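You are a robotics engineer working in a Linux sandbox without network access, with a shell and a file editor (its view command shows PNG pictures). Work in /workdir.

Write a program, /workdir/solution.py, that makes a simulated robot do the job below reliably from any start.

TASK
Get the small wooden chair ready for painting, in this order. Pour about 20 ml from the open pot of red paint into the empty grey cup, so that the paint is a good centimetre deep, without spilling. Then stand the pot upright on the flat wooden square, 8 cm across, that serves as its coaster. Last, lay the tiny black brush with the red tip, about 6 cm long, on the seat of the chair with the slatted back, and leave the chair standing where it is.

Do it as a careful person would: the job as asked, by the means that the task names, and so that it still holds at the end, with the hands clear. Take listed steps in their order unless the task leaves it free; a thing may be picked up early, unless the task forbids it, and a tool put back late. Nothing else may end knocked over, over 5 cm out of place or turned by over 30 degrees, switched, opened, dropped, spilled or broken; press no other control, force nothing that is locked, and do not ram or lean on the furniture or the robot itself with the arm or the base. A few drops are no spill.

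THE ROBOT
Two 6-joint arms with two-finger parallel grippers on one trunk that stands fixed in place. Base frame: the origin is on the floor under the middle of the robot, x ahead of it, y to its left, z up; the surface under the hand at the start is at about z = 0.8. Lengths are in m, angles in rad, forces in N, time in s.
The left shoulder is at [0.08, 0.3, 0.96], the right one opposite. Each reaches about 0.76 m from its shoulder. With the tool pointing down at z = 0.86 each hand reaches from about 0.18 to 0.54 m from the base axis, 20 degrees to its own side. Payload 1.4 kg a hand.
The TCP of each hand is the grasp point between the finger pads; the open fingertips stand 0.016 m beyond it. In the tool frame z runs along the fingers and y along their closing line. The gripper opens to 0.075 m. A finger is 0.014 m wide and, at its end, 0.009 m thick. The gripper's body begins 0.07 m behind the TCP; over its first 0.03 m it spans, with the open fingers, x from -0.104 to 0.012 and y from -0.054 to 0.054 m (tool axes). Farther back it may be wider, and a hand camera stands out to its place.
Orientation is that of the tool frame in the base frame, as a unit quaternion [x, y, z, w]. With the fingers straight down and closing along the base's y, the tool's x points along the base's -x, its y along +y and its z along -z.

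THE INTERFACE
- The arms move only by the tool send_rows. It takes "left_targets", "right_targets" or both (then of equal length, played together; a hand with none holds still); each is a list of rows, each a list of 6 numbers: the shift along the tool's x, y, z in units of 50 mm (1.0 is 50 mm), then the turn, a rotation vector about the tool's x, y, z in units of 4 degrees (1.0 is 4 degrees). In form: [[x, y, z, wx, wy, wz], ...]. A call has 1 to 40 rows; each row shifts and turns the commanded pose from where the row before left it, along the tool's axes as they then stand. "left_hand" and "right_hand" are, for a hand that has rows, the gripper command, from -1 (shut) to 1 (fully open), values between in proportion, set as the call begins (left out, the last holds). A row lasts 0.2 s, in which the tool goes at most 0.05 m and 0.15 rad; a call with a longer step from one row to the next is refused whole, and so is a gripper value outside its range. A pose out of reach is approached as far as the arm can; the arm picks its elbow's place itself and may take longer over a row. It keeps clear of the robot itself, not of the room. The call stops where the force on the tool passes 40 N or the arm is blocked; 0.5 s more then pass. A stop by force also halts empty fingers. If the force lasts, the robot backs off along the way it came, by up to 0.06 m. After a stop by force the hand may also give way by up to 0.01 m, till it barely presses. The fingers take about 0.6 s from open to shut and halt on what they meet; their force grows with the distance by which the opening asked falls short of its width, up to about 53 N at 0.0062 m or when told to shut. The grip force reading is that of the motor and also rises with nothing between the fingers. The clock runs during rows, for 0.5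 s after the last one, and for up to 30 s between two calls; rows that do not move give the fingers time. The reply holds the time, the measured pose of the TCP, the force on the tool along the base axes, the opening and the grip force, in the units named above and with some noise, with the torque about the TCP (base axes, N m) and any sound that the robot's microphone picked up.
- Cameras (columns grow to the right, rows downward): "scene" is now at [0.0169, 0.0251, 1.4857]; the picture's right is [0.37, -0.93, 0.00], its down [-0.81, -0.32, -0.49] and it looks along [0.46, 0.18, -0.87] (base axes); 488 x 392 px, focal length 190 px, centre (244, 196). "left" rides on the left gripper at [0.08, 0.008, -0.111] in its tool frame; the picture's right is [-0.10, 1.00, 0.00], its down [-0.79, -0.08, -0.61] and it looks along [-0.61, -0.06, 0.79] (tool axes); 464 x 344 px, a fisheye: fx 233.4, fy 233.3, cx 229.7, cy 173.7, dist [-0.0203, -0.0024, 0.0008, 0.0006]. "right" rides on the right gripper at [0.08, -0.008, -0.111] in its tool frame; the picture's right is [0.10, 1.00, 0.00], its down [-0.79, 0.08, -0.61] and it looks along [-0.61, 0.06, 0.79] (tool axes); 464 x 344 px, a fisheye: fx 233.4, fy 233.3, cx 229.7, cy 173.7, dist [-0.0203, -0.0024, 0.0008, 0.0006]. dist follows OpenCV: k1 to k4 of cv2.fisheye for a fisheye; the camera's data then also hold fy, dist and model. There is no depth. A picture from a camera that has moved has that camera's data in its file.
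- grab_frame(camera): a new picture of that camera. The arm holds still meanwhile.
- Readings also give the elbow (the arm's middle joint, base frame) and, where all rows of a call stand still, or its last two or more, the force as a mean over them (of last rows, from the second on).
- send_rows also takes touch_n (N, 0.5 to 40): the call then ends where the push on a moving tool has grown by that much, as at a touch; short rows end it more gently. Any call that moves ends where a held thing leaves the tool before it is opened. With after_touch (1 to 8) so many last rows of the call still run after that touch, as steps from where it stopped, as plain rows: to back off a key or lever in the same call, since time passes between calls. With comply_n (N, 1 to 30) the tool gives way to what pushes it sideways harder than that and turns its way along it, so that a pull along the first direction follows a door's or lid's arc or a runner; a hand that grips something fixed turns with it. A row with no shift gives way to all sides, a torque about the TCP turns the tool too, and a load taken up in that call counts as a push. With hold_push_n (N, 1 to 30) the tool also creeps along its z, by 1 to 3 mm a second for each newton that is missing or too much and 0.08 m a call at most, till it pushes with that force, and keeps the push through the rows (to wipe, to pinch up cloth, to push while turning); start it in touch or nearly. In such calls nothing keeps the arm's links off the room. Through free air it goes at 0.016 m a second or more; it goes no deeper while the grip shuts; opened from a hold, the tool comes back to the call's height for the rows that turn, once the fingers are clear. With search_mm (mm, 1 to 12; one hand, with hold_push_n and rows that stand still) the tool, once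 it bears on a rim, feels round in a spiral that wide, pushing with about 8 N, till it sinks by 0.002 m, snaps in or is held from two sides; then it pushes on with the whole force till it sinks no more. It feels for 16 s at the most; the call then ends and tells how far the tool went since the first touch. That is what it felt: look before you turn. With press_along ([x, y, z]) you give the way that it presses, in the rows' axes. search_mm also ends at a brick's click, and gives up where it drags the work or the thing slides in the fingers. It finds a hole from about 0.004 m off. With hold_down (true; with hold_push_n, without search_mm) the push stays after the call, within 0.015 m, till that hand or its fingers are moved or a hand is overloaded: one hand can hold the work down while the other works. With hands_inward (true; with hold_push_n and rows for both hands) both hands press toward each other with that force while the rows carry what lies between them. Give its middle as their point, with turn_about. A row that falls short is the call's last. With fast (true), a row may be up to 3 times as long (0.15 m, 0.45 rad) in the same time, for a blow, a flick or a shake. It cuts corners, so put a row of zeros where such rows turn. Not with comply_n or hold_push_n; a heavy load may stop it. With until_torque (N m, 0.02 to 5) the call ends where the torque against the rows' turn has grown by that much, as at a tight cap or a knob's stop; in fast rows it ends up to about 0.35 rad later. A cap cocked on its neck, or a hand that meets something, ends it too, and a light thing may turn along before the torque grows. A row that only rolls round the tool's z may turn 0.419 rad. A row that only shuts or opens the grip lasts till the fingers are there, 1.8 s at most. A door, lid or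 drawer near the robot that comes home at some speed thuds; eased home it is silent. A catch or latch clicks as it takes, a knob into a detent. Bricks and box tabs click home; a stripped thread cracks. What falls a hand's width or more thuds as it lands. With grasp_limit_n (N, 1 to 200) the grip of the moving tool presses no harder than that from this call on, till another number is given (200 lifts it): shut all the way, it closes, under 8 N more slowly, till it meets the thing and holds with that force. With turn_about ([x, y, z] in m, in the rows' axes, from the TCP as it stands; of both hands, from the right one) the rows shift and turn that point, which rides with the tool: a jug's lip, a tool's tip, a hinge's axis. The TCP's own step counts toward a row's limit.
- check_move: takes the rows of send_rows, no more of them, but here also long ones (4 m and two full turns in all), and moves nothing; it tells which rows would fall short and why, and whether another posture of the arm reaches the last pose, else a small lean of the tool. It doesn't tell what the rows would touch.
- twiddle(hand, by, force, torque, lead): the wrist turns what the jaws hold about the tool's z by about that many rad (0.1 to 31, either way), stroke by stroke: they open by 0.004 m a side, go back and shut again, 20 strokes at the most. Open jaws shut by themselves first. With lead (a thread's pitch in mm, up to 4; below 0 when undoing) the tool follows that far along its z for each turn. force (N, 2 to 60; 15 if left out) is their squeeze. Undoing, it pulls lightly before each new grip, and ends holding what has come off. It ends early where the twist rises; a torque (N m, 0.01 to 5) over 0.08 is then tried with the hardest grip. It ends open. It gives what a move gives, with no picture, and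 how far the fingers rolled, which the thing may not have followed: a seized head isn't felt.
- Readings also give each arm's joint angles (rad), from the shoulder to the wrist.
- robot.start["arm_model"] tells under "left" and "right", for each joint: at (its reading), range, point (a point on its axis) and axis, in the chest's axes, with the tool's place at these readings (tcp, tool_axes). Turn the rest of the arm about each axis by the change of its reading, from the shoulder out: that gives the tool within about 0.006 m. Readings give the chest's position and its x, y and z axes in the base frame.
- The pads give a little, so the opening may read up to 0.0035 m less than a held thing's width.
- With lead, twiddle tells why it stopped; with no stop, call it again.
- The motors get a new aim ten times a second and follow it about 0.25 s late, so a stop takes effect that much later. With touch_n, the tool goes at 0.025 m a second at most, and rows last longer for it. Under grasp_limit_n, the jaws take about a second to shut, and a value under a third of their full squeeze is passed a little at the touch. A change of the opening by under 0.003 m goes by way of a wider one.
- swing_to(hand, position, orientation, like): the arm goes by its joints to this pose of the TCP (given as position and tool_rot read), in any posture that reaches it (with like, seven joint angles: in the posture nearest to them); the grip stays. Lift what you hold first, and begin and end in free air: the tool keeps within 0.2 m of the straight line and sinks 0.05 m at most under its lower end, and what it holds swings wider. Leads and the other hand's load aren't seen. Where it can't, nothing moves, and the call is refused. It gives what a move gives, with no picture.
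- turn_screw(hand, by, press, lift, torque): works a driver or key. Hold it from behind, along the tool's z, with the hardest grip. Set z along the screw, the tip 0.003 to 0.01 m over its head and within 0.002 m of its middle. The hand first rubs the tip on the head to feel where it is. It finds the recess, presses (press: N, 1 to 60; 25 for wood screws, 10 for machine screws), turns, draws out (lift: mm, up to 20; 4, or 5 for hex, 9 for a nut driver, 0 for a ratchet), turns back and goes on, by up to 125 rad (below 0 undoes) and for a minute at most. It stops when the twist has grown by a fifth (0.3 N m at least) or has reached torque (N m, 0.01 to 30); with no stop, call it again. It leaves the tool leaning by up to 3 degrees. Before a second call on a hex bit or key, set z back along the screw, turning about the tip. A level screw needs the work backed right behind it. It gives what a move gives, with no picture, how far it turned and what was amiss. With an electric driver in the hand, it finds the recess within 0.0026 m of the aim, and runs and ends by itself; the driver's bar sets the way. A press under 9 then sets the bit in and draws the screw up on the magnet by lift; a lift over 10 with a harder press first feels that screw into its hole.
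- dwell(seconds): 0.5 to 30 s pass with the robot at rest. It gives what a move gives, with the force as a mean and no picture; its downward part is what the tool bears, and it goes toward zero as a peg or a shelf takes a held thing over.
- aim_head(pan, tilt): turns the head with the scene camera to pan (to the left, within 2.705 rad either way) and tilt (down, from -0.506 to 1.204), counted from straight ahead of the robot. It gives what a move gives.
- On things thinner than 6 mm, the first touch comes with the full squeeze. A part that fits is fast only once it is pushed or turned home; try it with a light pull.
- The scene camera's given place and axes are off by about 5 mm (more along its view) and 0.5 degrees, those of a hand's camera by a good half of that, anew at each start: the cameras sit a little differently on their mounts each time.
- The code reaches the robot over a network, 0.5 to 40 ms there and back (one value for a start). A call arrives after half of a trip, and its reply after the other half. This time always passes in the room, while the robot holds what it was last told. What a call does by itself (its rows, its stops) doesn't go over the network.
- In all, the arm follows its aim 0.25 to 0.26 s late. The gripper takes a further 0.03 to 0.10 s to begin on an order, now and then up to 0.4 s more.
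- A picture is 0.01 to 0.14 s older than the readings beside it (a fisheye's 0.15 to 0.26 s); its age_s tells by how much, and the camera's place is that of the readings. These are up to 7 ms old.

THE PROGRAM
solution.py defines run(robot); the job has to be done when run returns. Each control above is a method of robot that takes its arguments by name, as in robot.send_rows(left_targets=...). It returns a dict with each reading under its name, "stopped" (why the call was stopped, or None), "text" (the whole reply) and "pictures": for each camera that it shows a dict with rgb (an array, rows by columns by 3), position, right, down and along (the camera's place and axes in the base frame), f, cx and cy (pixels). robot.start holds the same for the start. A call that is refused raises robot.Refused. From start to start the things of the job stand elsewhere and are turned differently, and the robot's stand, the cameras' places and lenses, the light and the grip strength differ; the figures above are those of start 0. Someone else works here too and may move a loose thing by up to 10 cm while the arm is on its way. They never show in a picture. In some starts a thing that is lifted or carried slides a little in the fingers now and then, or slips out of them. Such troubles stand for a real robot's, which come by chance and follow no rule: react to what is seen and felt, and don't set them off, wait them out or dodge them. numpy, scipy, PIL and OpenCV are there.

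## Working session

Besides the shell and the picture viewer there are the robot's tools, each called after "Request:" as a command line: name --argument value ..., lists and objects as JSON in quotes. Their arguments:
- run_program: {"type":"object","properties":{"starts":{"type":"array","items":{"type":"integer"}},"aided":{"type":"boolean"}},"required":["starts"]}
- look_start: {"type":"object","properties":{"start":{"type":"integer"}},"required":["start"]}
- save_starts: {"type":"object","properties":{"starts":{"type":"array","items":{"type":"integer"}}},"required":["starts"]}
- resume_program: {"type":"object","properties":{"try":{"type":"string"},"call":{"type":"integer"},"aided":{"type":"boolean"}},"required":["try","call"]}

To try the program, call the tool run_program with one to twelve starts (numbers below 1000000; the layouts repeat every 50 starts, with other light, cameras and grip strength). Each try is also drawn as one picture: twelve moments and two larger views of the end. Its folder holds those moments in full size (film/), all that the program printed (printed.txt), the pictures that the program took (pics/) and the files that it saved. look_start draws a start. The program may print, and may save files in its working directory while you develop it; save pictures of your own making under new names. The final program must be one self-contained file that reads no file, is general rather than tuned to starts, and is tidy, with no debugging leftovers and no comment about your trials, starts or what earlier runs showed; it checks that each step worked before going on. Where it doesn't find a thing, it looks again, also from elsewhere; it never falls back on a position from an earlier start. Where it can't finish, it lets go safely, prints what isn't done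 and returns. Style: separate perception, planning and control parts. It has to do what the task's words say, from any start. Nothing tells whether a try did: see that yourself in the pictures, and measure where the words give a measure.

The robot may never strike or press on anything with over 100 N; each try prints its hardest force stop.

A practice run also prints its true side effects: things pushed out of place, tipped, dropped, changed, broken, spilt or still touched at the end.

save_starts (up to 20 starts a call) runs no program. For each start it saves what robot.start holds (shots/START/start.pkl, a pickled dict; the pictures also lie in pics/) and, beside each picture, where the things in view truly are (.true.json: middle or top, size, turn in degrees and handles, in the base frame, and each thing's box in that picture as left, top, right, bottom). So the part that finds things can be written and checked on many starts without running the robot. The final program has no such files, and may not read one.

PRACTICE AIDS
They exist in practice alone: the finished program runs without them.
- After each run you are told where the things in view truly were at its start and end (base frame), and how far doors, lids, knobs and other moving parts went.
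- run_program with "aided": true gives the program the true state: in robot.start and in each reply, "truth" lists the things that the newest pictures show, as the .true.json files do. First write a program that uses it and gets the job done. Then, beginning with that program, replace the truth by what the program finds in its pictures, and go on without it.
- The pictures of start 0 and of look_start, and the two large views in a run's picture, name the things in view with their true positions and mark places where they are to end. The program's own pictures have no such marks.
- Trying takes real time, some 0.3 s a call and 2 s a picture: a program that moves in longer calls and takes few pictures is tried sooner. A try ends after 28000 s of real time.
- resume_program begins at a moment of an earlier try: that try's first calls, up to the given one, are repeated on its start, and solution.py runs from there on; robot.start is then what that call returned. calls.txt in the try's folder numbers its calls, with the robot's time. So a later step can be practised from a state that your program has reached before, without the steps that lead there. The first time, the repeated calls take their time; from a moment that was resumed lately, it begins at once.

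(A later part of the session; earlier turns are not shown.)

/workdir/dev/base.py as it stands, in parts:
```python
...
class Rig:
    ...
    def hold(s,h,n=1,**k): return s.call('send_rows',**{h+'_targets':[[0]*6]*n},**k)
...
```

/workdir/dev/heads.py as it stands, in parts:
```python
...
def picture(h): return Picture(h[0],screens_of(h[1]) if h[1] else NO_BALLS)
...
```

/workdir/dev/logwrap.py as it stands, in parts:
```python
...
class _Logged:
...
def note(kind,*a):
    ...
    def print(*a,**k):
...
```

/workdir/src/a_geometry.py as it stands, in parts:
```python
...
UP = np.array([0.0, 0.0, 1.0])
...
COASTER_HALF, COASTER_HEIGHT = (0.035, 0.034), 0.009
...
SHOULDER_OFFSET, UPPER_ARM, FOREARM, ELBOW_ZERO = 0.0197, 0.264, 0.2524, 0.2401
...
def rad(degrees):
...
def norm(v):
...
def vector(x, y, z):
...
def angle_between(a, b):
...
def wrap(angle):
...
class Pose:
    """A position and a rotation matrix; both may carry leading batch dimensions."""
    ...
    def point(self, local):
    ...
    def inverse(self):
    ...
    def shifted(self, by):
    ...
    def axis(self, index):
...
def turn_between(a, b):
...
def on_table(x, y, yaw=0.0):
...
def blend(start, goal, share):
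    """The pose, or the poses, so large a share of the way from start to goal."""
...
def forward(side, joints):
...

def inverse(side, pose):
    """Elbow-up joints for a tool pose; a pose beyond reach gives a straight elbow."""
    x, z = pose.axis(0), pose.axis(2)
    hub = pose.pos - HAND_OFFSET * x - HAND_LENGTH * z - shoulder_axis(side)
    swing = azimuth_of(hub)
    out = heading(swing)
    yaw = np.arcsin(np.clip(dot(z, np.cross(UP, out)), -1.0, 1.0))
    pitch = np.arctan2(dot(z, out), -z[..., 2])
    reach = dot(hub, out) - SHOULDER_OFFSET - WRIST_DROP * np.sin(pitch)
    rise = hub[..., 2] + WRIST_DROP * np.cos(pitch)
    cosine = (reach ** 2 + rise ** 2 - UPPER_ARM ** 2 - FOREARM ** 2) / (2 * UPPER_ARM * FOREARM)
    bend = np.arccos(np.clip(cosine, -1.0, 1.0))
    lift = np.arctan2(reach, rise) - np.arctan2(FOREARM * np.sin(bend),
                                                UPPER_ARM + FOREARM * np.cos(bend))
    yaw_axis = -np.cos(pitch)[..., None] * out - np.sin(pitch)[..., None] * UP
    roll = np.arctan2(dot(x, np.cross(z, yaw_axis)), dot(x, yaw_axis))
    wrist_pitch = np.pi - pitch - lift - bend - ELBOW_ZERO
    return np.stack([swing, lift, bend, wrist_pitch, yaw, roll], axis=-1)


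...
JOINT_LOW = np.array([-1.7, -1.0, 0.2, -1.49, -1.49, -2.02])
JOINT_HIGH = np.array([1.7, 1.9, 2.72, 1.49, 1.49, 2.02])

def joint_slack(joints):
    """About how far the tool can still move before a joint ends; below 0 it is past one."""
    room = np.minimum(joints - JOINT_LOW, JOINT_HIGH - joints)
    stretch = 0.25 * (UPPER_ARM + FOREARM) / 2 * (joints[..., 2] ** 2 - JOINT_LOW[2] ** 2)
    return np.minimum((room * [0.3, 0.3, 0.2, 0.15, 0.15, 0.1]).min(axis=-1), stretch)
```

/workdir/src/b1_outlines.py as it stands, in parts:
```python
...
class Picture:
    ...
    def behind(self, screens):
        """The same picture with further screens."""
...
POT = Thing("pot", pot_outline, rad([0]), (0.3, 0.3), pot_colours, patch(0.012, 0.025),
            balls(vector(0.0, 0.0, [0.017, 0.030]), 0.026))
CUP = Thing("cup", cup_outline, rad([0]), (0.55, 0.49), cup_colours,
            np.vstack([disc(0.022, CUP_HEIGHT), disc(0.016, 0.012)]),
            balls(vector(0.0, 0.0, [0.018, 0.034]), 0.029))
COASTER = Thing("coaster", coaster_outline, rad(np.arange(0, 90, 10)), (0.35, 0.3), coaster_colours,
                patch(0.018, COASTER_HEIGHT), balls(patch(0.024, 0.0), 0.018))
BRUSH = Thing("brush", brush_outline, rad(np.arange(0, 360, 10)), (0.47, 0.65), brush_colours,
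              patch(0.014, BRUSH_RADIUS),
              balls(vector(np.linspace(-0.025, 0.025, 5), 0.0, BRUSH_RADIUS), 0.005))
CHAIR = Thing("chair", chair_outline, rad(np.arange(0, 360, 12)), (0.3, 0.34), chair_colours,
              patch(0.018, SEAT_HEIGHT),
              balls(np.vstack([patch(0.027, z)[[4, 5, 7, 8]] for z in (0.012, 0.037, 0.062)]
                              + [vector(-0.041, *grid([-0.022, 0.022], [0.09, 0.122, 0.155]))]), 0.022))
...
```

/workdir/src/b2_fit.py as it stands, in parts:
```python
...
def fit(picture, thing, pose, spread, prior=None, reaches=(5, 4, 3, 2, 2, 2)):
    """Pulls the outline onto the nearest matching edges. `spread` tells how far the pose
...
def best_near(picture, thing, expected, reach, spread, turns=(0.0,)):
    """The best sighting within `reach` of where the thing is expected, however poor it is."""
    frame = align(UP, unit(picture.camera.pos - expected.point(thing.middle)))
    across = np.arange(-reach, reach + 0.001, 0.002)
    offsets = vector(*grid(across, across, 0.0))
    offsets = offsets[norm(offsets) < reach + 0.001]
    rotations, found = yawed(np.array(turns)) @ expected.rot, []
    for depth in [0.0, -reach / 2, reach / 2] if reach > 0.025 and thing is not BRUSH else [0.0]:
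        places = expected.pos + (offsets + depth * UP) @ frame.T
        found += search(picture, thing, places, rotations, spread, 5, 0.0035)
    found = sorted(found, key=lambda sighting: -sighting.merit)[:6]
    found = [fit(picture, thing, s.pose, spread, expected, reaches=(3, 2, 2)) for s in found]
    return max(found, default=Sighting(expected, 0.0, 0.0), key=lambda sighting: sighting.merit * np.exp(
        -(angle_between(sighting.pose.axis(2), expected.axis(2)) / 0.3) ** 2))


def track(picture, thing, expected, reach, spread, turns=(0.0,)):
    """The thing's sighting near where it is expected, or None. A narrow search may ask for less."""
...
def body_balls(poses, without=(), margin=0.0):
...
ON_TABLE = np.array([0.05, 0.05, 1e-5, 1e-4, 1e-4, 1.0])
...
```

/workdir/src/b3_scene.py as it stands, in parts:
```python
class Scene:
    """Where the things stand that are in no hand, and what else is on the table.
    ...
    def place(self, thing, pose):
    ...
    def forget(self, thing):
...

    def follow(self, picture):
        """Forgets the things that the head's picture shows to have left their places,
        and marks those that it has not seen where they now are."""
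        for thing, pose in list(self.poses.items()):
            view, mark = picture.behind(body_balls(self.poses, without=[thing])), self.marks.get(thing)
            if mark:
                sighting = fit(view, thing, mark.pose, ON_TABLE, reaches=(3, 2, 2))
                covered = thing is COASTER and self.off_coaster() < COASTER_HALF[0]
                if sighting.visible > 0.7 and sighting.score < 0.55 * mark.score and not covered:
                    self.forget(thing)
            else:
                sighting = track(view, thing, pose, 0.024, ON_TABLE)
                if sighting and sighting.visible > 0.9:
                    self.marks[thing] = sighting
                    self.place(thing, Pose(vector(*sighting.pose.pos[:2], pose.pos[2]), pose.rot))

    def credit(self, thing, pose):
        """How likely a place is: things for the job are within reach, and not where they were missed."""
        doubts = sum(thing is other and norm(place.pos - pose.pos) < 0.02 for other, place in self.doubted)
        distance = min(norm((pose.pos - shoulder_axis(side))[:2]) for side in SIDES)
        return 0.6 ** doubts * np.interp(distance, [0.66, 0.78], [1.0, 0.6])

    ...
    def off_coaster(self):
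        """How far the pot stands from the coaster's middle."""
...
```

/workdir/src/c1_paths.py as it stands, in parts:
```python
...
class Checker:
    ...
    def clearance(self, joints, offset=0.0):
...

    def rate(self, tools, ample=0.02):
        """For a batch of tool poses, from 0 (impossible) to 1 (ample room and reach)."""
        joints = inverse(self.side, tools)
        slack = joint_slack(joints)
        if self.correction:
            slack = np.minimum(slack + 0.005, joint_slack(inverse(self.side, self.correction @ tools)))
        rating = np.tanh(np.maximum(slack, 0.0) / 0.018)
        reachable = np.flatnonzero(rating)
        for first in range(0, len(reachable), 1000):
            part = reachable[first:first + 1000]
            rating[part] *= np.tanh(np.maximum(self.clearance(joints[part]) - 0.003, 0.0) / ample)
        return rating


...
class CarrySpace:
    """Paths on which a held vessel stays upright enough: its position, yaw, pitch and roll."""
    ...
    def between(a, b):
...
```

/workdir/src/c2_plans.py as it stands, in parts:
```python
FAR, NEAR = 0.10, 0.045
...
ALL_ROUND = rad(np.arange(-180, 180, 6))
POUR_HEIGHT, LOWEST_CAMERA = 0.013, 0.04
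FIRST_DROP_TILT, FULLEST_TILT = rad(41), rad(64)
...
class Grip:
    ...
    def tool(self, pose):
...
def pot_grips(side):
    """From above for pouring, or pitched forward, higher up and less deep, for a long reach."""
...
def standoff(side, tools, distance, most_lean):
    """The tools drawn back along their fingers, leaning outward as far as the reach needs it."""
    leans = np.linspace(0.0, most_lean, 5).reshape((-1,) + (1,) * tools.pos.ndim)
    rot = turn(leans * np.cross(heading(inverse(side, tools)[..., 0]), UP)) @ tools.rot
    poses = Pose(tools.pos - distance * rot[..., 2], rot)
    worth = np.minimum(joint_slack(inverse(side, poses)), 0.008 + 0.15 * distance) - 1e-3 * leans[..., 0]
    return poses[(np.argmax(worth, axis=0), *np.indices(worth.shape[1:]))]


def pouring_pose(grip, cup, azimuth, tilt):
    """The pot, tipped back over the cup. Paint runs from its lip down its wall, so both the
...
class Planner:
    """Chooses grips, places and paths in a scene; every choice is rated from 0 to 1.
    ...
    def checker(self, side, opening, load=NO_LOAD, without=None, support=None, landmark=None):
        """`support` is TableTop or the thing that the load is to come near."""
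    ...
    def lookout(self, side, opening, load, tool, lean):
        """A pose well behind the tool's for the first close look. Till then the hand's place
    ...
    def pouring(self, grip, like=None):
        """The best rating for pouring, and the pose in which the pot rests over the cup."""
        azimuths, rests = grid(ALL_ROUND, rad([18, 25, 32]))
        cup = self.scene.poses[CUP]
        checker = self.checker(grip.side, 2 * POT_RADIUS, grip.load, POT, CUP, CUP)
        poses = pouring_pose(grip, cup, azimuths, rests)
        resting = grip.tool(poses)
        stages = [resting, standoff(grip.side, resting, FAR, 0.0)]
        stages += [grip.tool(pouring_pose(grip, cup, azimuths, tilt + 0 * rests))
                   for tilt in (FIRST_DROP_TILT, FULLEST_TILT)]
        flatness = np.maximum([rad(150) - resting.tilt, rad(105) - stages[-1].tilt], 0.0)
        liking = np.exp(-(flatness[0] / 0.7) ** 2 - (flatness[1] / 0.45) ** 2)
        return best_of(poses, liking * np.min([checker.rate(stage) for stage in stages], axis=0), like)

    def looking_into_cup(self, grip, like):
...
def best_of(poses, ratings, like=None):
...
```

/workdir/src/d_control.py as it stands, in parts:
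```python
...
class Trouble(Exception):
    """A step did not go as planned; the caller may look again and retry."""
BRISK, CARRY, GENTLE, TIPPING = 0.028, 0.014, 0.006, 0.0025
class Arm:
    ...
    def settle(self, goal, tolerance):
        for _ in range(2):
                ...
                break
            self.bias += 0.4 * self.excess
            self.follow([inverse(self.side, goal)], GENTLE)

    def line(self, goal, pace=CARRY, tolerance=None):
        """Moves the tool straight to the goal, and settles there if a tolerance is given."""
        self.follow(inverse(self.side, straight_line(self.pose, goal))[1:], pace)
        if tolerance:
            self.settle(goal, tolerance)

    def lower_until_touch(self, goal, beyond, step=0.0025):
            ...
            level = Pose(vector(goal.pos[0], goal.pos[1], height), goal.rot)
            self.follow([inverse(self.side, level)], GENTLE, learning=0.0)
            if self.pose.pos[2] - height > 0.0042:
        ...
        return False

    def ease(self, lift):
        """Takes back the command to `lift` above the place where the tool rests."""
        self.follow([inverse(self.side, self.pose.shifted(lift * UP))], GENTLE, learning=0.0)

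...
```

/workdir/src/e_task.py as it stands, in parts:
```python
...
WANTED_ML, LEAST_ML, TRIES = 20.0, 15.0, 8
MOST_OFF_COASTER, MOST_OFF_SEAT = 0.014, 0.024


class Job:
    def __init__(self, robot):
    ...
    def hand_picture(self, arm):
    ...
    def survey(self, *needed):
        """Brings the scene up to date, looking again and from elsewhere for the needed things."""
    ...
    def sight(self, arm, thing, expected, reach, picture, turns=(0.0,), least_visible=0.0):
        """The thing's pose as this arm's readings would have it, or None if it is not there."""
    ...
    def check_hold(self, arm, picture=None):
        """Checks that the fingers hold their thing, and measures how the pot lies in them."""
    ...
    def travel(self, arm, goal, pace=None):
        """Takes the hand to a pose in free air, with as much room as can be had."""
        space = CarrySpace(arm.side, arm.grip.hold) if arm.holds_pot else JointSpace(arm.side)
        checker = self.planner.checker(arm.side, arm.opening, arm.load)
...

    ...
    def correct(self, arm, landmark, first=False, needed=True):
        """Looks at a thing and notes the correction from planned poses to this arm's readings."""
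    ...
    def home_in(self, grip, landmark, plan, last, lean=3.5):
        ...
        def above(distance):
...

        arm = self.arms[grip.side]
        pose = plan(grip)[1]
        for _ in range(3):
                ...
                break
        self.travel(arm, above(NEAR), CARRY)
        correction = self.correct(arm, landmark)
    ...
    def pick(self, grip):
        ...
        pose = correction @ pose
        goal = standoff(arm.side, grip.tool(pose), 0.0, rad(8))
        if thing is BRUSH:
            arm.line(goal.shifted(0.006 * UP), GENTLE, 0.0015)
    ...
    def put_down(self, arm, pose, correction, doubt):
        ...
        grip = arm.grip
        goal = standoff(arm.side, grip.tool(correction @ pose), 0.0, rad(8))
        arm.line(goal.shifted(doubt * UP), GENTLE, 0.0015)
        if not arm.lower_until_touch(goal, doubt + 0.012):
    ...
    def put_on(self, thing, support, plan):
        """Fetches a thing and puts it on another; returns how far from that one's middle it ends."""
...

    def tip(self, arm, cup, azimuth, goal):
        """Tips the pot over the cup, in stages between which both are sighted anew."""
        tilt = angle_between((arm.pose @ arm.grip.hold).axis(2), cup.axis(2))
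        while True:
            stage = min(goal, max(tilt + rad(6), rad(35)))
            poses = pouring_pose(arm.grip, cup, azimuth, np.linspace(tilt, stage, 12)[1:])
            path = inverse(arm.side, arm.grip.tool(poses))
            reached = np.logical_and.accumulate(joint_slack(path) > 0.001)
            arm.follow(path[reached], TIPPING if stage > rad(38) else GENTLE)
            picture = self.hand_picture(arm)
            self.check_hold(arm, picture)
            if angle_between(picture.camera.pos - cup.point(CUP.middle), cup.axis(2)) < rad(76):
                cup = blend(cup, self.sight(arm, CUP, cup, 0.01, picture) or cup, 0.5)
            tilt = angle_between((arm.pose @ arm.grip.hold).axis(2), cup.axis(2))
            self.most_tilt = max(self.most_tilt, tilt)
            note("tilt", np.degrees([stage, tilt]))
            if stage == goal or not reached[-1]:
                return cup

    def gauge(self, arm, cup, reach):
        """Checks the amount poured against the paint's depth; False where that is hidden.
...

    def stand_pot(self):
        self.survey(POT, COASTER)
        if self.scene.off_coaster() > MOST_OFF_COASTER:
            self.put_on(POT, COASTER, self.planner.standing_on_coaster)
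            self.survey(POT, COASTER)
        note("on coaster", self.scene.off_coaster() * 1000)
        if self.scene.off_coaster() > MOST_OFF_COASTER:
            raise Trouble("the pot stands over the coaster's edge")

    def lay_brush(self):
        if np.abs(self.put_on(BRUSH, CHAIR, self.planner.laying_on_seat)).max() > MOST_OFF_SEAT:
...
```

```bash
cd /workdir && cat > dev/y.py <<'E'
from dev.ed import *
sub('b2_fit.py','''    for depth in [0.0, -reach / 2, reach / 2] if reach > 0.025 and thing is not BRUSH else [0.0]:
        places = expected.pos + (offsets + depth * UP) @ frame.T
''','''    deep = thing is COASTER or (reach > 0.025 and thing is not BRUSH)
    for depth in np.array([0, -1, 1] if deep else [0]) * max(reach / 2, 0.012):
        places = expected.pos + (offsets + depth * UP) @ frame.T
''')
between('b3_scene.py','    def follow(self, picture):','    def credit(','''    def follow(self, picture):
        """Follows the things in the head's picture, and forgets those that have left their places."""
        for thing, pose in list(self.poses.items()):
            view, mark = picture.behind(body_balls(self.poses, without=[thing])), self.marks.get(thing)
            if mark is None:
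                sighting = track(view, thing, pose, 0.024, ON_TABLE)
                if sighting and sighting.visible > 0.9:
                    self.marks[thing] = sighting
                    self.place(thing, Pose(vector(*sighting.pose.pos[:2], pose.pos[2]), pose.rot))
                continue
            sighting = fit(view, thing, mark.pose, ON_TABLE, reaches=(3, 2, 2))
            shift = (sighting.pose.pos - mark.pose.pos) * [1, 1, 0]
            covered = thing is COASTER and self.off_coaster() < COASTER_HALF[0]
            if sighting.visible > 0.7 and sighting.score < 0.55 * mark.score and not covered:
                self.forget(thing)
            elif sighting.visible > 0.6 and sighting.score > 0.75 * mark.score and norm(shift) > 0.004:
                mark.pose = sighting.pose
                self.place(thing, pose.shifted(shift))

''')
between('e_task.py','    def stand_pot','    def lay_brush','''    def stand_pot(self):
        self.survey(POT, COASTER)
        if self.scene.off_coaster() > self.most_off_coaster:
            self.put_on(POT, COASTER, self.planner.standing_on_coaster)
            self.survey(POT, COASTER)
        note("on coaster", self.scene.off_coaster() * 1000)
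        if self.scene.off_coaster() > self.most_off_coaster:
            raise Trouble("the pot stands over the coaster's edge")

''')
E
python -m dev.y; export OMP_NUM_THREADS=1 OPENBLAS_NUM_THREADS=1; python -m dev.k2 | grep 'start4\|start15\|start8'; grep -v 'hold' runs/021_start10/notes.txt | awk -F'[][]' '($2>=10 && $2<=28) || ($2>=54 && $2<=64) ||  ($2>=86 && $2<=95) || ($2>=124 && $2<=145) || ($2>=194 && $2<=215)' | cut -c1-130
```

```text
015_start15 0.85[ 4  6 -3] 0.64[ 3  0 -3] 0.50[-19   2  -5] was [ 3 -1 -4] elev 17
020_start4 0.86[-3 -2 -6] 0.80[ 1  1 -3] 0.79[2 3 0] was [-20   4   0] elev 16
021_start4 0.87[-1 -2 -6] 0.60[-16   3  -1] 0.44[3 2 1] was [5 2 1] elev 21
021_start8 0.73[ 4  0 -3] 0.79[ 4 -3 -5] 0.43[ 4 -3 -6] was [ 3 -3 -6] elev 22
[10] scene pot[454.,-161.,-8.] cup[599.,23.,-35.] coaster[577.,-273.,54.] brush[480.,138.,-117.] chair[432.,336.,57.]
[10] fetch pot right pitch 15 lean 0 stop None
[11] travel 45. 67.8 67.8
[13] sight pot 0.52 vis 1.00 d[-1.3,-0.1,-5.2] r[0.6,1.4,-0.] w74.9
[13] replan 1. 0.
[13] travel 45. 17.6 17.6
[15] sight pot 0.56 vis 1.00 d[-0.2,-4.8,1.9] r[1.4,0.3,-0.] w74.9
[17] sight pot 0.56 vis 1.00 d[0.5,-0.9,1.1] r[0.3,0.,-0.] w74.9
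[22] travel 45. 41.1 95.6
[24] sight cup 0.66 vis 1.00 d[3.5,0.3,-2.7] r[1.1,1.7,0.] w45.7
[24] replan 0.1 6.
[24] travel 45. 53.7 53.7
[26] sight cup 0.61 vis 0.92 d[-0.,-5.2,1.8] r[0.5,0.7,-0.] w45.6
[26] Trying again: the way leads out of the right arm's reach.
[28] scene cup[599.,23.,-35.] coaster[577.,-273.,54.] brush[480.,138.,-117.] chair[432.,336.,57.]
[28] fetch pot right pitch 10 lean 0 stop [0.41,0.,0.8]
[28] travel 45. 60.3 60.3
[54] sight pot 0.55 vis 1.00 d[1.5,-3.5,3.4] r[1.6,0.7,-0.] w75.3
[56] sight pot 0.53 vis 1.00 d[-0.2,-3.2,1.5] r[0.3,0.2,0.] w75.3
[62] travel 45. 31. 75.1
[62] Trying again: the way leads out of the left arm's reach.
[64] scene cup[599.,23.,-35.] coaster[577.,-273.,54.] brush[480.,138.,-117.] chair[432.,336.,57.]
[64] fetch pot left pitch 6 lean 0 stop [0.41,0.18,0.8]
[64] travel 45. 52.7 52.7
[86] sight pot 0.66 vis 1.00 d[0.6,-3.9,2.] r[0.1,-0.,-0.] w74.5
[91] travel 45. 40.7 95.3
[93] sight cup 0.55 vis 0.94 d[2.7,3.5,-15.7] r[4.3,2.9,-0.] w45.3
[93] replan 0. 144.3
[93] Trying again: the left arm cannot reach the cup like this.
[95] scene cup[599.,23.,-35.] coaster[577.,-273.,54.] brush[480.,138.,-117.] chair[432.,336.,57.]
[95] fetch pot left pitch 10 lean -0 stop [0.41,0.03,0.8]
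[95] travel 45. 70.5 70.5
[124] sight pot 0.65 vis 1.00 d[0.1,-2.5,1.6] r[0.2,0.2,0.] w74.6
[129] travel 45. 42. 91.6
[131] sight cup 0.73 vis 0.89 d[6.9,6.2,-15.7] r[2.1,1.5,0.] w45.6
[131] replan 0.4 0.
[131] travel 45. 52.9 52.9
[133] sight cup 0.69 vis 1.00 d[-0.7,-6.1,4.5] r[1.1,1.4,0.] w45.6
[135] sight cup 0.77 vis 1.00 d[2.7,-4.4,9.8] r[0.7,-0.7,-0.1] w45.6
[137] sight cup 0.69 vis 0.88 d[0.1,-1.1,-0.2] r[0.2,-0.2,-0.] w45.6
[137] tilt [37.,29.4]
[140] sight cup 0.75 vis 0.88 d[-0.3,-0.3,-0.2] r[-0.,-0.1,-0.] w45.6
[140] tilt [32.,29.3]
[142] sight cup 0.73 vis 0.89 d[-0.3,-0.2,-0.2] r[0.1,-0.1,-0.] w45.6
[142] depth 41. 0. None
[144] sight cup 0.74 vis 0.89 d[-0.2,-0.2,-0.2] r[0.,-0.1,-0.] w45.6
[144] tilt [35.3,29.3]
[194] sight pot 0.65 vis 1.00 d[0.9,-3.3,1.2] r[0.1,0.3,0.] w74.1
[199] travel 45. 39.1 68.6
[201] sight cup 0.66 vis 0.88 d[9.6,-8.3,-25.2] r[1.7,1.6,-0.] w46.2
[201] replan 0.3 0.
[201] travel 45. 48.8 48.8
[203] sight cup 0.57 vis 1.00 d[-2.1,-1.,9.1] r[2.3,1.4,-0.] w46.2
[205] sight cup 0.50 vis 0.92 d[0.8,0.2,7.6] r[-1.7,0.3,0.1] w46.2
[207] sight cup 0.48 vis 0.85 d[3.1,0.9,-4.4] r[0.8,-1.1,-0.1] w46.2
[207] tilt [36.5,36.5]
[209] tilt [42.5,42.2]
[211] tilt [48.2,48.3]
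[213] tilt [52.5,52.9]
```

```bash
cd /workdir && cat dev/q1.py; cat > dev/x.py <<'E'
from dev.lib import *
for cup in [(0.599,0.023),(0.646,0.031),(0.46,0.0)]:
  S=Scene(); S.poses={CUP:on_table(*cup),CHAIR:on_table(.43,.33,1.)}; pl=Planner(S); print(cup)
  for side in ['left']:
    for g in list(pot_grips(side))[:7]:
        r,p=pl.pouring(g); tilts=np.r_[p.tilt,rad([25,30,35,41,50,64])]; T=g.tool(pouring_pose(g,S.poses[CUP],p.yaw+0*tilts,tilts)); q=inverse(side,T)
        ch=pl.checker(side,.048,g.load,POT,CUP)
        print(side,round(np.degrees(np.pi-g.hold.tilt)),'r %.2f'%r,'az %.0f rest %.0f'%(np.degrees(wrap(p.yaw-q[0,0])),np.degrees(p.tilt)),'slack',np.round(1000*joint_slack(q)),'clear',np.round(1000*ch.clearance(q)),'bend',np.round(q[[0,4],2],2),'wp',np.round(q[[0,4,6],3],2))
E
python -m dev.x
```

```text
from dev.lib import *
from dev.heads import *
from multiprocessing import Pool
H=build()
def scene_of(s):
    T=dict(truth(s)); h=None
    for k in H:
        if k==f'D{s}' or k.endswith(f'start{s}'): h=H[k]; T.update(h[2])
    sc=Scene()
    for t in THINGS:
        p=tpose(T,t.name)
        if p is not None: sc.poses[t]=p
    class G:
        def distance(self,p): return np.ones(p.shape[:-1])
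        def bare_places(self,r): return table_points(.03,(.33,.6),(-.35,.45))
    if h: sc.map_ground(picture(h))
    else: sc.ground=G()
    return sc
def desc(g):
    t=g.hold.inverse(); return f"{g.side[0]}{np.degrees(np.pi-t.tilt):.0f}"+(f"/l{np.degrees(np.arcsin(t.rot[2,1])):.0f}" if g.thing is BRUSH else '')
def chain(P,thing,use,held=None):
    out=''
    for _ in range(3):
        g,stop=P.fetching(thing,use,held)
        if g is None: return out+' IMPOSSIBLE',None
        if not held: out+=f' pick {desc(g)} {P.picking(g)[0]:.2f}'; P.scene.poses.pop(thing)
        if stop is None: return out+f' use {use(g)[0]:.2f} sl{1000*joint_slack(inverse(g.side,g.tool(use(g)[1]))):.0f}',g
        out+=f' stop({stop.pos[0]:.2f},{stop.pos[1]:.2f})'; P.scene.poses[thing]=stop; held=None
    return out+' LOOP',None
def one(s):
    sc=scene_of(s); P=Planner(sc); t0=time.time(); line=f'{s}:'; g=None
    if POT in sc.poses and CUP in sc.poses:
        o,g=chain(P,POT,P.pouring); line+=o
        if g: p=P.pouring(g)[1]; line+=' az,rest %.0f %.0f'%tuple(np.degrees([wrap(p.yaw-azimuth_of(p.pos-shoulder_axis(g.side))),p.tilt]))+' r%.3f'%norm((sc.poses[CUP].pos-shoulder_axis(g.side))[:2])
    if g and COASTER in sc.poses:
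        o,g=chain(P,POT,P.standing_on_coaster,g); line+=' |'+o; sc.poses[POT]=sc.poses[COASTER].shifted(.009*UP)
    if BRUSH in sc.poses and CHAIR in sc.poses:
        o,g=chain(P,BRUSH,P.laying_on_seat); line+=' ||'+o
    return line+f' {time.time()-t0:.0f}s'
if __name__=='__main__':
    with Pool(2) as p: print('\n'.join(p.map(one,[int(x) for x in sys.argv[1].split(',')] if len(sys.argv)>1 else range(20),1)))
(0.599, 0.023)
left 5 r 0.00 az -153 rest 18 slack [ -74.  -89.  -99. -108. -119. -137. -165.] clear [81. 68. 60. 53. 52. 38. 13.] bend [0. 0.] wp [1.99 2.28 2.59]
left 10 r 0.60 az -3 rest 32 slack [ 14. -40.   4.  29.  57.  95. 129.] clear [76. 76. 79. 72. 63. 58. 22.] bend [0.51 0.96] wp [ 0.65  0.22 -0.63]
left 15 r 0.40 az 31 rest 32 slack [ 21. -40.  12.  34.  59.  92. 122.] clear [74. 77. 77. 70. 60. 47. 14.] bend [0.6  0.98] wp [ 0.58  0.18 -0.67]
left 20 r 0.35 az 30 rest 25 slack [ 11.  11.  31.  52.  76. 107.  99.] clear [76. 76. 75. 67. 58. 35. 13.] bend [0.46 1.1 ] wp [ 0.69  0.   -0.83]
left 25 r 0.29 az 17 rest 18 slack [ 11.  41.  62.  83. 107. 133.  68.] clear [77. 75. 73. 66. 46. 23. 12.] bend [0.46 1.3 ] wp [ 0.68 -0.28 -1.03]
left 30 r 0.19 az 38 rest 18 slack [ 15.  41.  59.  78.  98. 114.  56.] clear [76. 74. 72. 56. 34. 13. 11.] bend [0.53 1.25] wp [ 0.64 -0.29 -1.12]
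left 36 r 0.09 az -45 rest 18 slack [28. 52. 68. 85. 99. 92. 27.] clear [75. 72. 60. 42. 21. 13. 11.] bend [0.69 1.27] wp [ 0.49 -0.45 -1.31]
(0.646, 0.031)
left 5 r 0.00 az -155 rest 18 slack [ -73.  -88.  -98. -107. -118. -137. -165.] clear [81. 74. 73. 70. 53. 34. 11.] bend [0. 0.] wp [1.98 2.28 2.59]
left 10 r 0.00 az -156 rest 18 slack [ -83.  -98. -108. -117. -129. -147. -175.] clear [75. 73. 74. 59. 42. 26.  6.] bend [0. 0.] wp [2.05 2.35 2.66]
left 15 r 0.00 az -157 rest 18 slack [ -94. -108. -119. -128. -139. -157. -186.] clear [72. 74. 63. 49. 33. 18.  3.] bend [0. 0.] wp [2.11 2.42 2.73]
left 20 r 0.30 az 21 rest 32 slack [ 10. -40.   1.  22.  47.  77. 109.] clear [72. 72. 75. 67. 58. 35. 13.] bend [0.44 0.87] wp [ 0.5   0.06 -0.76]
left 25 r 0.23 az 1 rest 25 slack [  8.   8.  28.  50.  73. 102.  82.] clear [75. 75. 73. 66. 46. 23. 12.] bend [0.4  1.08] wp [ 0.53 -0.2  -0.95]
left 30 r 0.16 az -34 rest 25 slack [ 9.  9. 27. 45. 65. 87. 72.] clear [74. 74. 72. 56. 34. 13. 11.] bend [0.42 1.02] wp [ 0.51 -0.22 -1.01]
left 36 r 0.10 az 29 rest 18 slack [ 10.  36.  53.  70.  88. 105.  44.] clear [75. 72. 60. 42. 21. 13. 11.] bend [0.44 1.18] wp [ 0.49 -0.49 -1.2 ]
(0.46, 0.0)
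left 5 r 0.91 az 26 rest 25 slack [ 56.  56.  77. 101. 130. 159. 138.] clear [82. 82. 81. 74. 65. 60. 34.] bend [0.95 1.43] wp [ 0.77  0.22 -0.57]
left 10 r 0.74 az 32 rest 18 slack [ 44.  72.  92. 115. 143. 137. 119.] clear [81. 80. 79. 72. 63. 58. 22.] bend [0.85 1.5 ] wp [ 0.87  0.13 -0.69]
left 15 r 0.47 az -37 rest 18 slack [ 60.  86. 106. 128. 134. 119.  98.] clear [80. 79. 77. 70. 60. 47. 14.] bend [0.98 1.56] wp [ 0.75  0.03 -0.83]
left 20 r 0.39 az -45 rest 18 slack [ 72.  96. 114. 123. 111.  96.  78.] clear [78. 76. 75. 67. 58. 35. 13.] bend [1.07 1.58] wp [ 0.67 -0.04 -0.95]
left 25 r 0.29 az -53 rest 18 slack [ 80. 102. 111. 101.  88.  72.  55.] clear [77. 75. 73. 66. 46. 23. 12.] bend [1.13 1.58] wp [ 0.62 -0.07 -1.12]
left 30 r 0.13 az 49 rest 18 slack [103. 119. 110. 100.  90.  77.  15.] clear [76. 74. 72. 56. 34. 13. 11.] bend [1.28 1.71] wp [ 0.43 -0.36 -1.39]
left 36 r 0.00 az -149 rest 18 slack [-138. -152. -162. -171. -182. -203. -236.] clear [35. 24. 21. 21. 12.  9. 16.] bend [0. 0.] wp [2.41 2.7  3.07]
```

```bash
cd /workdir && cat > dev/y.py <<'E'
from dev.ed import *
sub('b2_fit.py','''    deep = thing is COASTER or (reach > 0.025 and thing is not BRUSH)
    for depth in np.array([0, -1, 1] if deep else [0]) * max(reach / 2, 0.012):
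''','''    for depth in [0.0, -reach / 2, reach / 2] if reach > 0.025 and thing is not BRUSH else [0.0]:
''')
sub('a_geometry.py','''def inverse(side, pose):
    """Elbow-up joints for a tool pose; a pose beyond reach gives a straight elbow."""''','''def inverse(side, pose, least_bend=0.0):
    """Elbow-up joints for a tool pose; one beyond reach gives the least bend of the elbow."""''')
sub('a_geometry.py','''    bend = np.arccos(np.clip(cosine, -1.0, 1.0))''','''    bend = np.arccos(np.clip(cosine, -1.0, np.cos(least_bend)))''')
between('a_geometry.py','def joint_slack','','''def joint_slack(joints, spare=0.0):
    """About how far the tool can still move before a joint ends; below 0 it is past one."""
    room = np.minimum(joints - JOINT_LOW, JOINT_HIGH - joints)
    stretch = 0.25 * (UPPER_ARM + FOREARM) / 2 * (joints[..., 2] ** 2 - JOINT_LOW[2] ** 2)
    return np.minimum((room * [0.3, 0.3, 0.2, 0.15, 0.15, 0.1]).min(axis=-1), stretch + spare)


def nearest_joints(side, poses):
    """The joints for the poses, or for as near to them as the arm can stretch."""
    return inverse(side, poses, JOINT_LOW[2] + 0.06)


def reach_slack(side, poses, give=0.0):
    """The joints' slack at the poses, where the tool may stop short of them by `give`."""
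    joints = nearest_joints(side, poses)
    return joint_slack(joints, give - norm(forward(side, joints).pos - poses.pos))
''')
between('c1_paths.py','    def rate(self','        reachable =','''    def rate(self, tools, ample=0.02, give=0.0):
        """For a batch of tool poses, from 0 (impossible) to 1 (ample room and reach)."""
        joints = nearest_joints(self.side, tools)
        slack = reach_slack(self.side, tools, give)
        if self.correction:
            slack = np.minimum(slack + 0.005, reach_slack(self.side, self.correction @ tools, give))
        rating = np.tanh(np.maximum(slack, 0.0) / (0.018 + 2 * give))
''')
sub('c2_plans.py','''    worth = np.minimum(joint_slack(inverse(side, poses)), 0.008''','''    worth = np.minimum(reach_slack(side, poses), 0.008''')
sub('c2_plans.py','''        stages = [resting, standoff(grip.side, resting, FAR, 0.0)]
        stages += [grip.tool(pouring_pose(grip, cup, azimuths, tilt + 0 * rests))
                   for tilt in (FIRST_DROP_TILT, FULLEST_TILT)]
        flatness = np.maximum([rad(150) - resting.tilt, rad(105) - stages[-1].tilt], 0.0)
        liking = np.exp(-(flatness[0] / 0.7) ** 2 - (flatness[1] / 0.45) ** 2)
        return best_of(poses, liking * np.min([checker.rate(stage) for stage in stages], axis=0), like)
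''','''        stages = [standoff(grip.side, resting, FAR, 0.0)]
        stages += [grip.tool(pouring_pose(grip, cup, azimuths, tilt + 0 * rests))
                   for tilt in (FIRST_DROP_TILT, FULLEST_TILT)]
        ratings = [checker.rate(resting, give=RESTING_GIVE)] + [checker.rate(stage) for stage in stages]
        flatness = np.maximum([rad(150) - resting.tilt, rad(105) - stages[-1].tilt], 0.0)
        liking = np.exp(-(flatness[0] / 0.7) ** 2 - (flatness[1] / 0.45) ** 2)
        return best_of(poses, liking * np.min(ratings, axis=0), like)
''')
sub('c2_plans.py','POUR_HEIGHT, LOWEST_CAMERA = 0.013, 0.04','POUR_HEIGHT, LOWEST_CAMERA, RESTING_GIVE = 0.013, 0.04, 0.012')
s=open('/workdir/src/d_control.py').read()
s=s.replace('self.follow([inverse(self.side, goal)], GENTLE)','self.follow([nearest_joints(self.side, goal)], GENTLE)').replace('self.follow(inverse(self.side, straight_line','self.follow(nearest_joints(self.side, straight_line').replace('self.follow([inverse(self.side, level)]','self.follow([nearest_joints(self.side, level)]').replace('self.follow([inverse(self.side, self.pose.shifted','self.follow([nearest_joints(self.side, self.pose.shifted')
open('/workdir/src/d_control.py','w').write(s)
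sub('e_task.py','''        space = CarrySpace(''','''        goal = forward(arm.side, nearest_joints(arm.side, goal))
        space = CarrySpace(''')
between('e_task.py','''        arm = self.arms[grip.side]
        pose = plan(grip)[1]''','''        self.travel(arm, above(NEAR)''','''        def choose(like=None):
            rating, chosen = plan(grip, like)
            note("plan", rating)
            if rating == 0.0:
                raise Trouble(f"the {arm.side} arm cannot reach the {landmark.name} like this")
            return chosen

        arm, pose = self.arms[grip.side], None
        pose = choose()
        for _ in range(3):
            self.travel(arm, self.planner.lookout(arm.side, arm.opening, arm.load, grip.tool(pose), lean * FAR))
            correction = self.correct(arm, landmark, first=True)
            earlier, pose = pose, choose(pose)
            if turn_between(earlier, pose) < rad(20):
                break
''')
sub('e_task.py','arm, pose = self.arms[grip.side], None','arm = self.arms[grip.side]')
sub('e_task.py','''        goal = standoff(arm.side, grip.tool(pose), 0.0, rad(8))
''','''        goal = reachable(arm.side, grip.tool(pose), 0.002)
''')
sub('e_task.py','''        goal = standoff(arm.side, grip.tool(correction @ pose), 0.0, rad(8))
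''','''        goal = reachable(arm.side, grip.tool(correction @ pose), 0.005)
''')
sub('e_task.py','''class Job:''','''def reachable(side, tool, give):
    """The tool's pose, leaning a little if the reach needs it; the arm may fall short by `give`."""
    tool = standoff(side, tool, 0.0, rad(8))
    if reach_slack(side, tool, give) < 0.0:
        raise Trouble(f"the {side} arm cannot reach so far")
    return tool


class Job:''')
between('e_task.py','    def tip(self','    def gauge','''    def tip(self, arm, cup, azimuth, goal):
        """Tips the pot over the cup, in stages between which both are sighted anew.
        While no paint runs, the pot may stay a little short of its place."""
        tilt = angle_between((arm.pose @ arm.grip.hold).axis(2), cup.axis(2))
        for stage in [*np.arange(max(tilt + rad(6), rad(35)), goal - rad(1.5), rad(6)), goal]:
            tilts = np.linspace(tilt, stage, 12)[1:]
            tools = arm.grip.tool(pouring_pose(arm.grip, cup, azimuth, tilts))
            reached = reach_slack(arm.side, tools, np.interp(tilts, rad([32, 38]), [RESTING_GIVE, 0.0])) > 0.001
            arm.follow(nearest_joints(arm.side, tools)[reached], TIPPING if stage > rad(38) else GENTLE)
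            picture = self.hand_picture(arm)
            self.check_hold(arm, picture)
            if angle_between(picture.camera.pos - cup.point(CUP.middle), cup.axis(2)) < rad(76):
                cup = blend(cup, self.sight(arm, CUP, cup, 0.01, picture) or cup, 0.5)
            tilt = angle_between((arm.pose @ arm.grip.hold).axis(2), cup.axis(2))
            self.most_tilt = max(self.most_tilt, tilt)
            note("tilt", np.degrees([stage, tilt]))
        return cup

''')
between('e_task.py','    def stand_pot','    def lay_brush','''    def stand_pot(self):
        self.survey(POT, COASTER)
        for allowed in MOST_OFF_COASTER:
            if self.scene.off_coaster() > 0.01:
                self.put_on(POT, COASTER, self.planner.standing_on_coaster)
                self.survey(POT, COASTER)
            note("on coaster", self.scene.off_coaster() * 1000)
            if self.scene.off_coaster() < allowed:
                return
        raise Trouble("the pot stands over the coaster's edge")

''')
sub('e_task.py','MOST_OFF_COASTER, MOST_OFF_SEAT = 0.014, 0.024','MOST_OFF_COASTER, MOST_OFF_SEAT = (0.014, 0.018, 0.022), 0.024')
E
python -m dev.y; dev/build.sh; export OMP_NUM_THREADS=1 OPENBLAS_NUM_THREADS=1; python -m dev.q1
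```

```text
2057 solution.py
0: pick l30 0.62 stop(0.50,0.21) pick l5 0.99 use 0.91 sl58 az,rest -23 25 r0.497 | stop(0.41,-0.03) pick r25 0.99 use 0.99 sl102 || pick l10/l0 0.94 use 0.53 sl50 10s
1: pick r30 0.99 stop(0.50,-0.18) pick r5 0.99 use 0.78 sl36 az,rest -2 32 r0.562 | stop(0.44,-0.06) pick r44 0.95 use 0.98 sl63 || pick l41/l7 0.10 use 0.59 sl120 8s
2: pick r5 0.99 use 0.91 sl71 az,rest -25 25 r0.483 | stop(0.41,-0.21) pick r50 0.83 use 0.85 sl35 || pick l0/l0 0.93 use 0.53 sl40 5s
3: pick l44 0.77 stop(0.50,0.36) pick l5 0.99 use 0.91 sl86 az,rest 30 18 r0.436 | stop(0.44,-0.03) pick r36 0.99 use 0.99 sl79 || pick l40/l0 0.65 use 0.50 sl35 8s
4: pick r5 0.89 use 0.91 sl60 az,rest 25 25 r0.494 | stop(0.38,-0.09) pick r50 0.83 use 0.49 sl24 || pick l40/l0 0.62 use 0.29 sl27 6s
5: pick r5 0.70 use 0.89 sl57 az,rest -12 32 r0.537 | stop(0.44,-0.06) pick r44 0.95 use 0.89 sl32 || pick l10/l0 0.94 use 0.53 sl114 4s
6: pick l5 0.98 use 0.89 sl58 az,rest 18 32 r0.533 | stop(0.47,0.12) pick r44 0.95 use 0.98 sl63 || pick l0/l0 0.96 use 0.54 sl82 5s
7: pick r44 0.88 stop(0.44,0.03) pick l10 0.96 use 0.67 sl28 az,rest -23 32 r0.582 | stop(0.44,0.00) pick r36 0.99 use 0.99 sl73 || pick l30/l0 0.79 use 0.50 sl38 8s
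8: pick r5 0.99 use 0.89 sl56 az,rest 23 32 r0.532 | stop(0.44,-0.06) pick r50 0.83 use 0.67 sl30 || pick l10/l0 0.94 use 0.53 sl88 4s
9: pick r5 0.99 use 0.91 sl79 az,rest 25 25 r0.474 | stop(0.44,-0.09) pick r44 0.95 use 0.96 sl41 || pick l20/l0 0.61 use 0.50 sl43 5s
10: pick r15 0.99 use 0.40 sl13 az,rest -12 32 r0.626 | use 0.81 sl22 || pick l0/l0 0.95 use 0.53 sl43 5s
11: pick r5 0.84 use 0.91 sl61 az,rest 25 25 r0.494 | use 0.99 sl70 || pick l10/l0 0.92 use 0.59 sl57 3s
12: pick r44 0.88 stop(0.50,-0.15) pick r5 0.98 use 0.91 sl60 az,rest -23 25 r0.496 | use 0.71 sl16 || pick l30/l0 0.55 use 0.58 sl104 6s
13: pick r10 0.99 use 0.64 sl24 az,rest 0 32 r0.595 | use 0.63 sl26 || pick l10/l0 0.90 use 0.53 sl36 3s
14: pick r30 0.99 stop(0.47,0.03) pick l15 0.98 use 0.40 sl18 az,rest 19 32 r0.616 | stop(0.47,0.06) pick r44 0.95 use 0.95 sl38 || pick l40/l0 0.58 use 0.56 sl68 9s
15: pick r5 0.59 use 0.89 sl55 az,rest 14 32 r0.538 | stop(0.44,-0.09) pick l56 0.42 use 0.07 sl9 || pick l0/l0 0.90 use 0.54 sl61 7s
16: pick r5 0.90 use 0.72 sl28 az,rest 1 32 r0.569 | use 0.93 sl31 || pick l10/l0 0.93 use 0.53 sl67 3s
17: pick r25 0.99 use 0.20 sl8 az,rest 6 32 r0.673 | use 0.98 sl47 || pick l30/l0 0.79 use 0.57 sl40 4s
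18: pick r36 0.99 stop(0.47,0.06) pick l5 0.96 use 0.89 sl67 az,rest 24 32 r0.519 | stop(0.44,0.12) pick r36 0.98 use 0.97 sl45 || pick l10/l0 0.94 use 0.53 sl88 8s
19: pick r36 0.95 stop(0.47,-0.12) pick r5 0.99 use 0.89 sl71 az,rest -23 32 r0.516 | use 0.94 sl46 || pick l0/l0 0.86 use 0.52 sl34 7s
```

```bash
cd /workdir && ls && wc -l src/*.py solution.py && cat dev/build.sh && ls runs | tail -20
```

```text
dev
pics
runs
shots
solution.py
src
start0
tools.py
   304 src/a_geometry.py
   290 src/b1_outlines.py
   264 src/b2_fit.py
    98 src/b3_scene.py
   220 src/c1_paths.py
   238 src/c2_plans.py
   168 src/d_control.py
   430 src/e_task.py
  2057 solution.py
  4069 total
#!/bin/bash
cd /workdir
if [ "$1" = final ]; then cat src/[a-e]*.py | grep -v '^ *note(' > solution.py; else cat src/[a-e]*.py dev/logwrap.py > solution.py; fi
python -c "import ast;ast.parse(open('solution.py').read())" && wc -l solution.py
015_start14
015_start15
019_start0
019_start1
019_start14
019_start2
020_start1
020_start3
020_start4
020_start5
020_start6
020_start7
021_start10
021_start11
021_start12
021_start16
021_start17
021_start4
021_start8
021_start9
```

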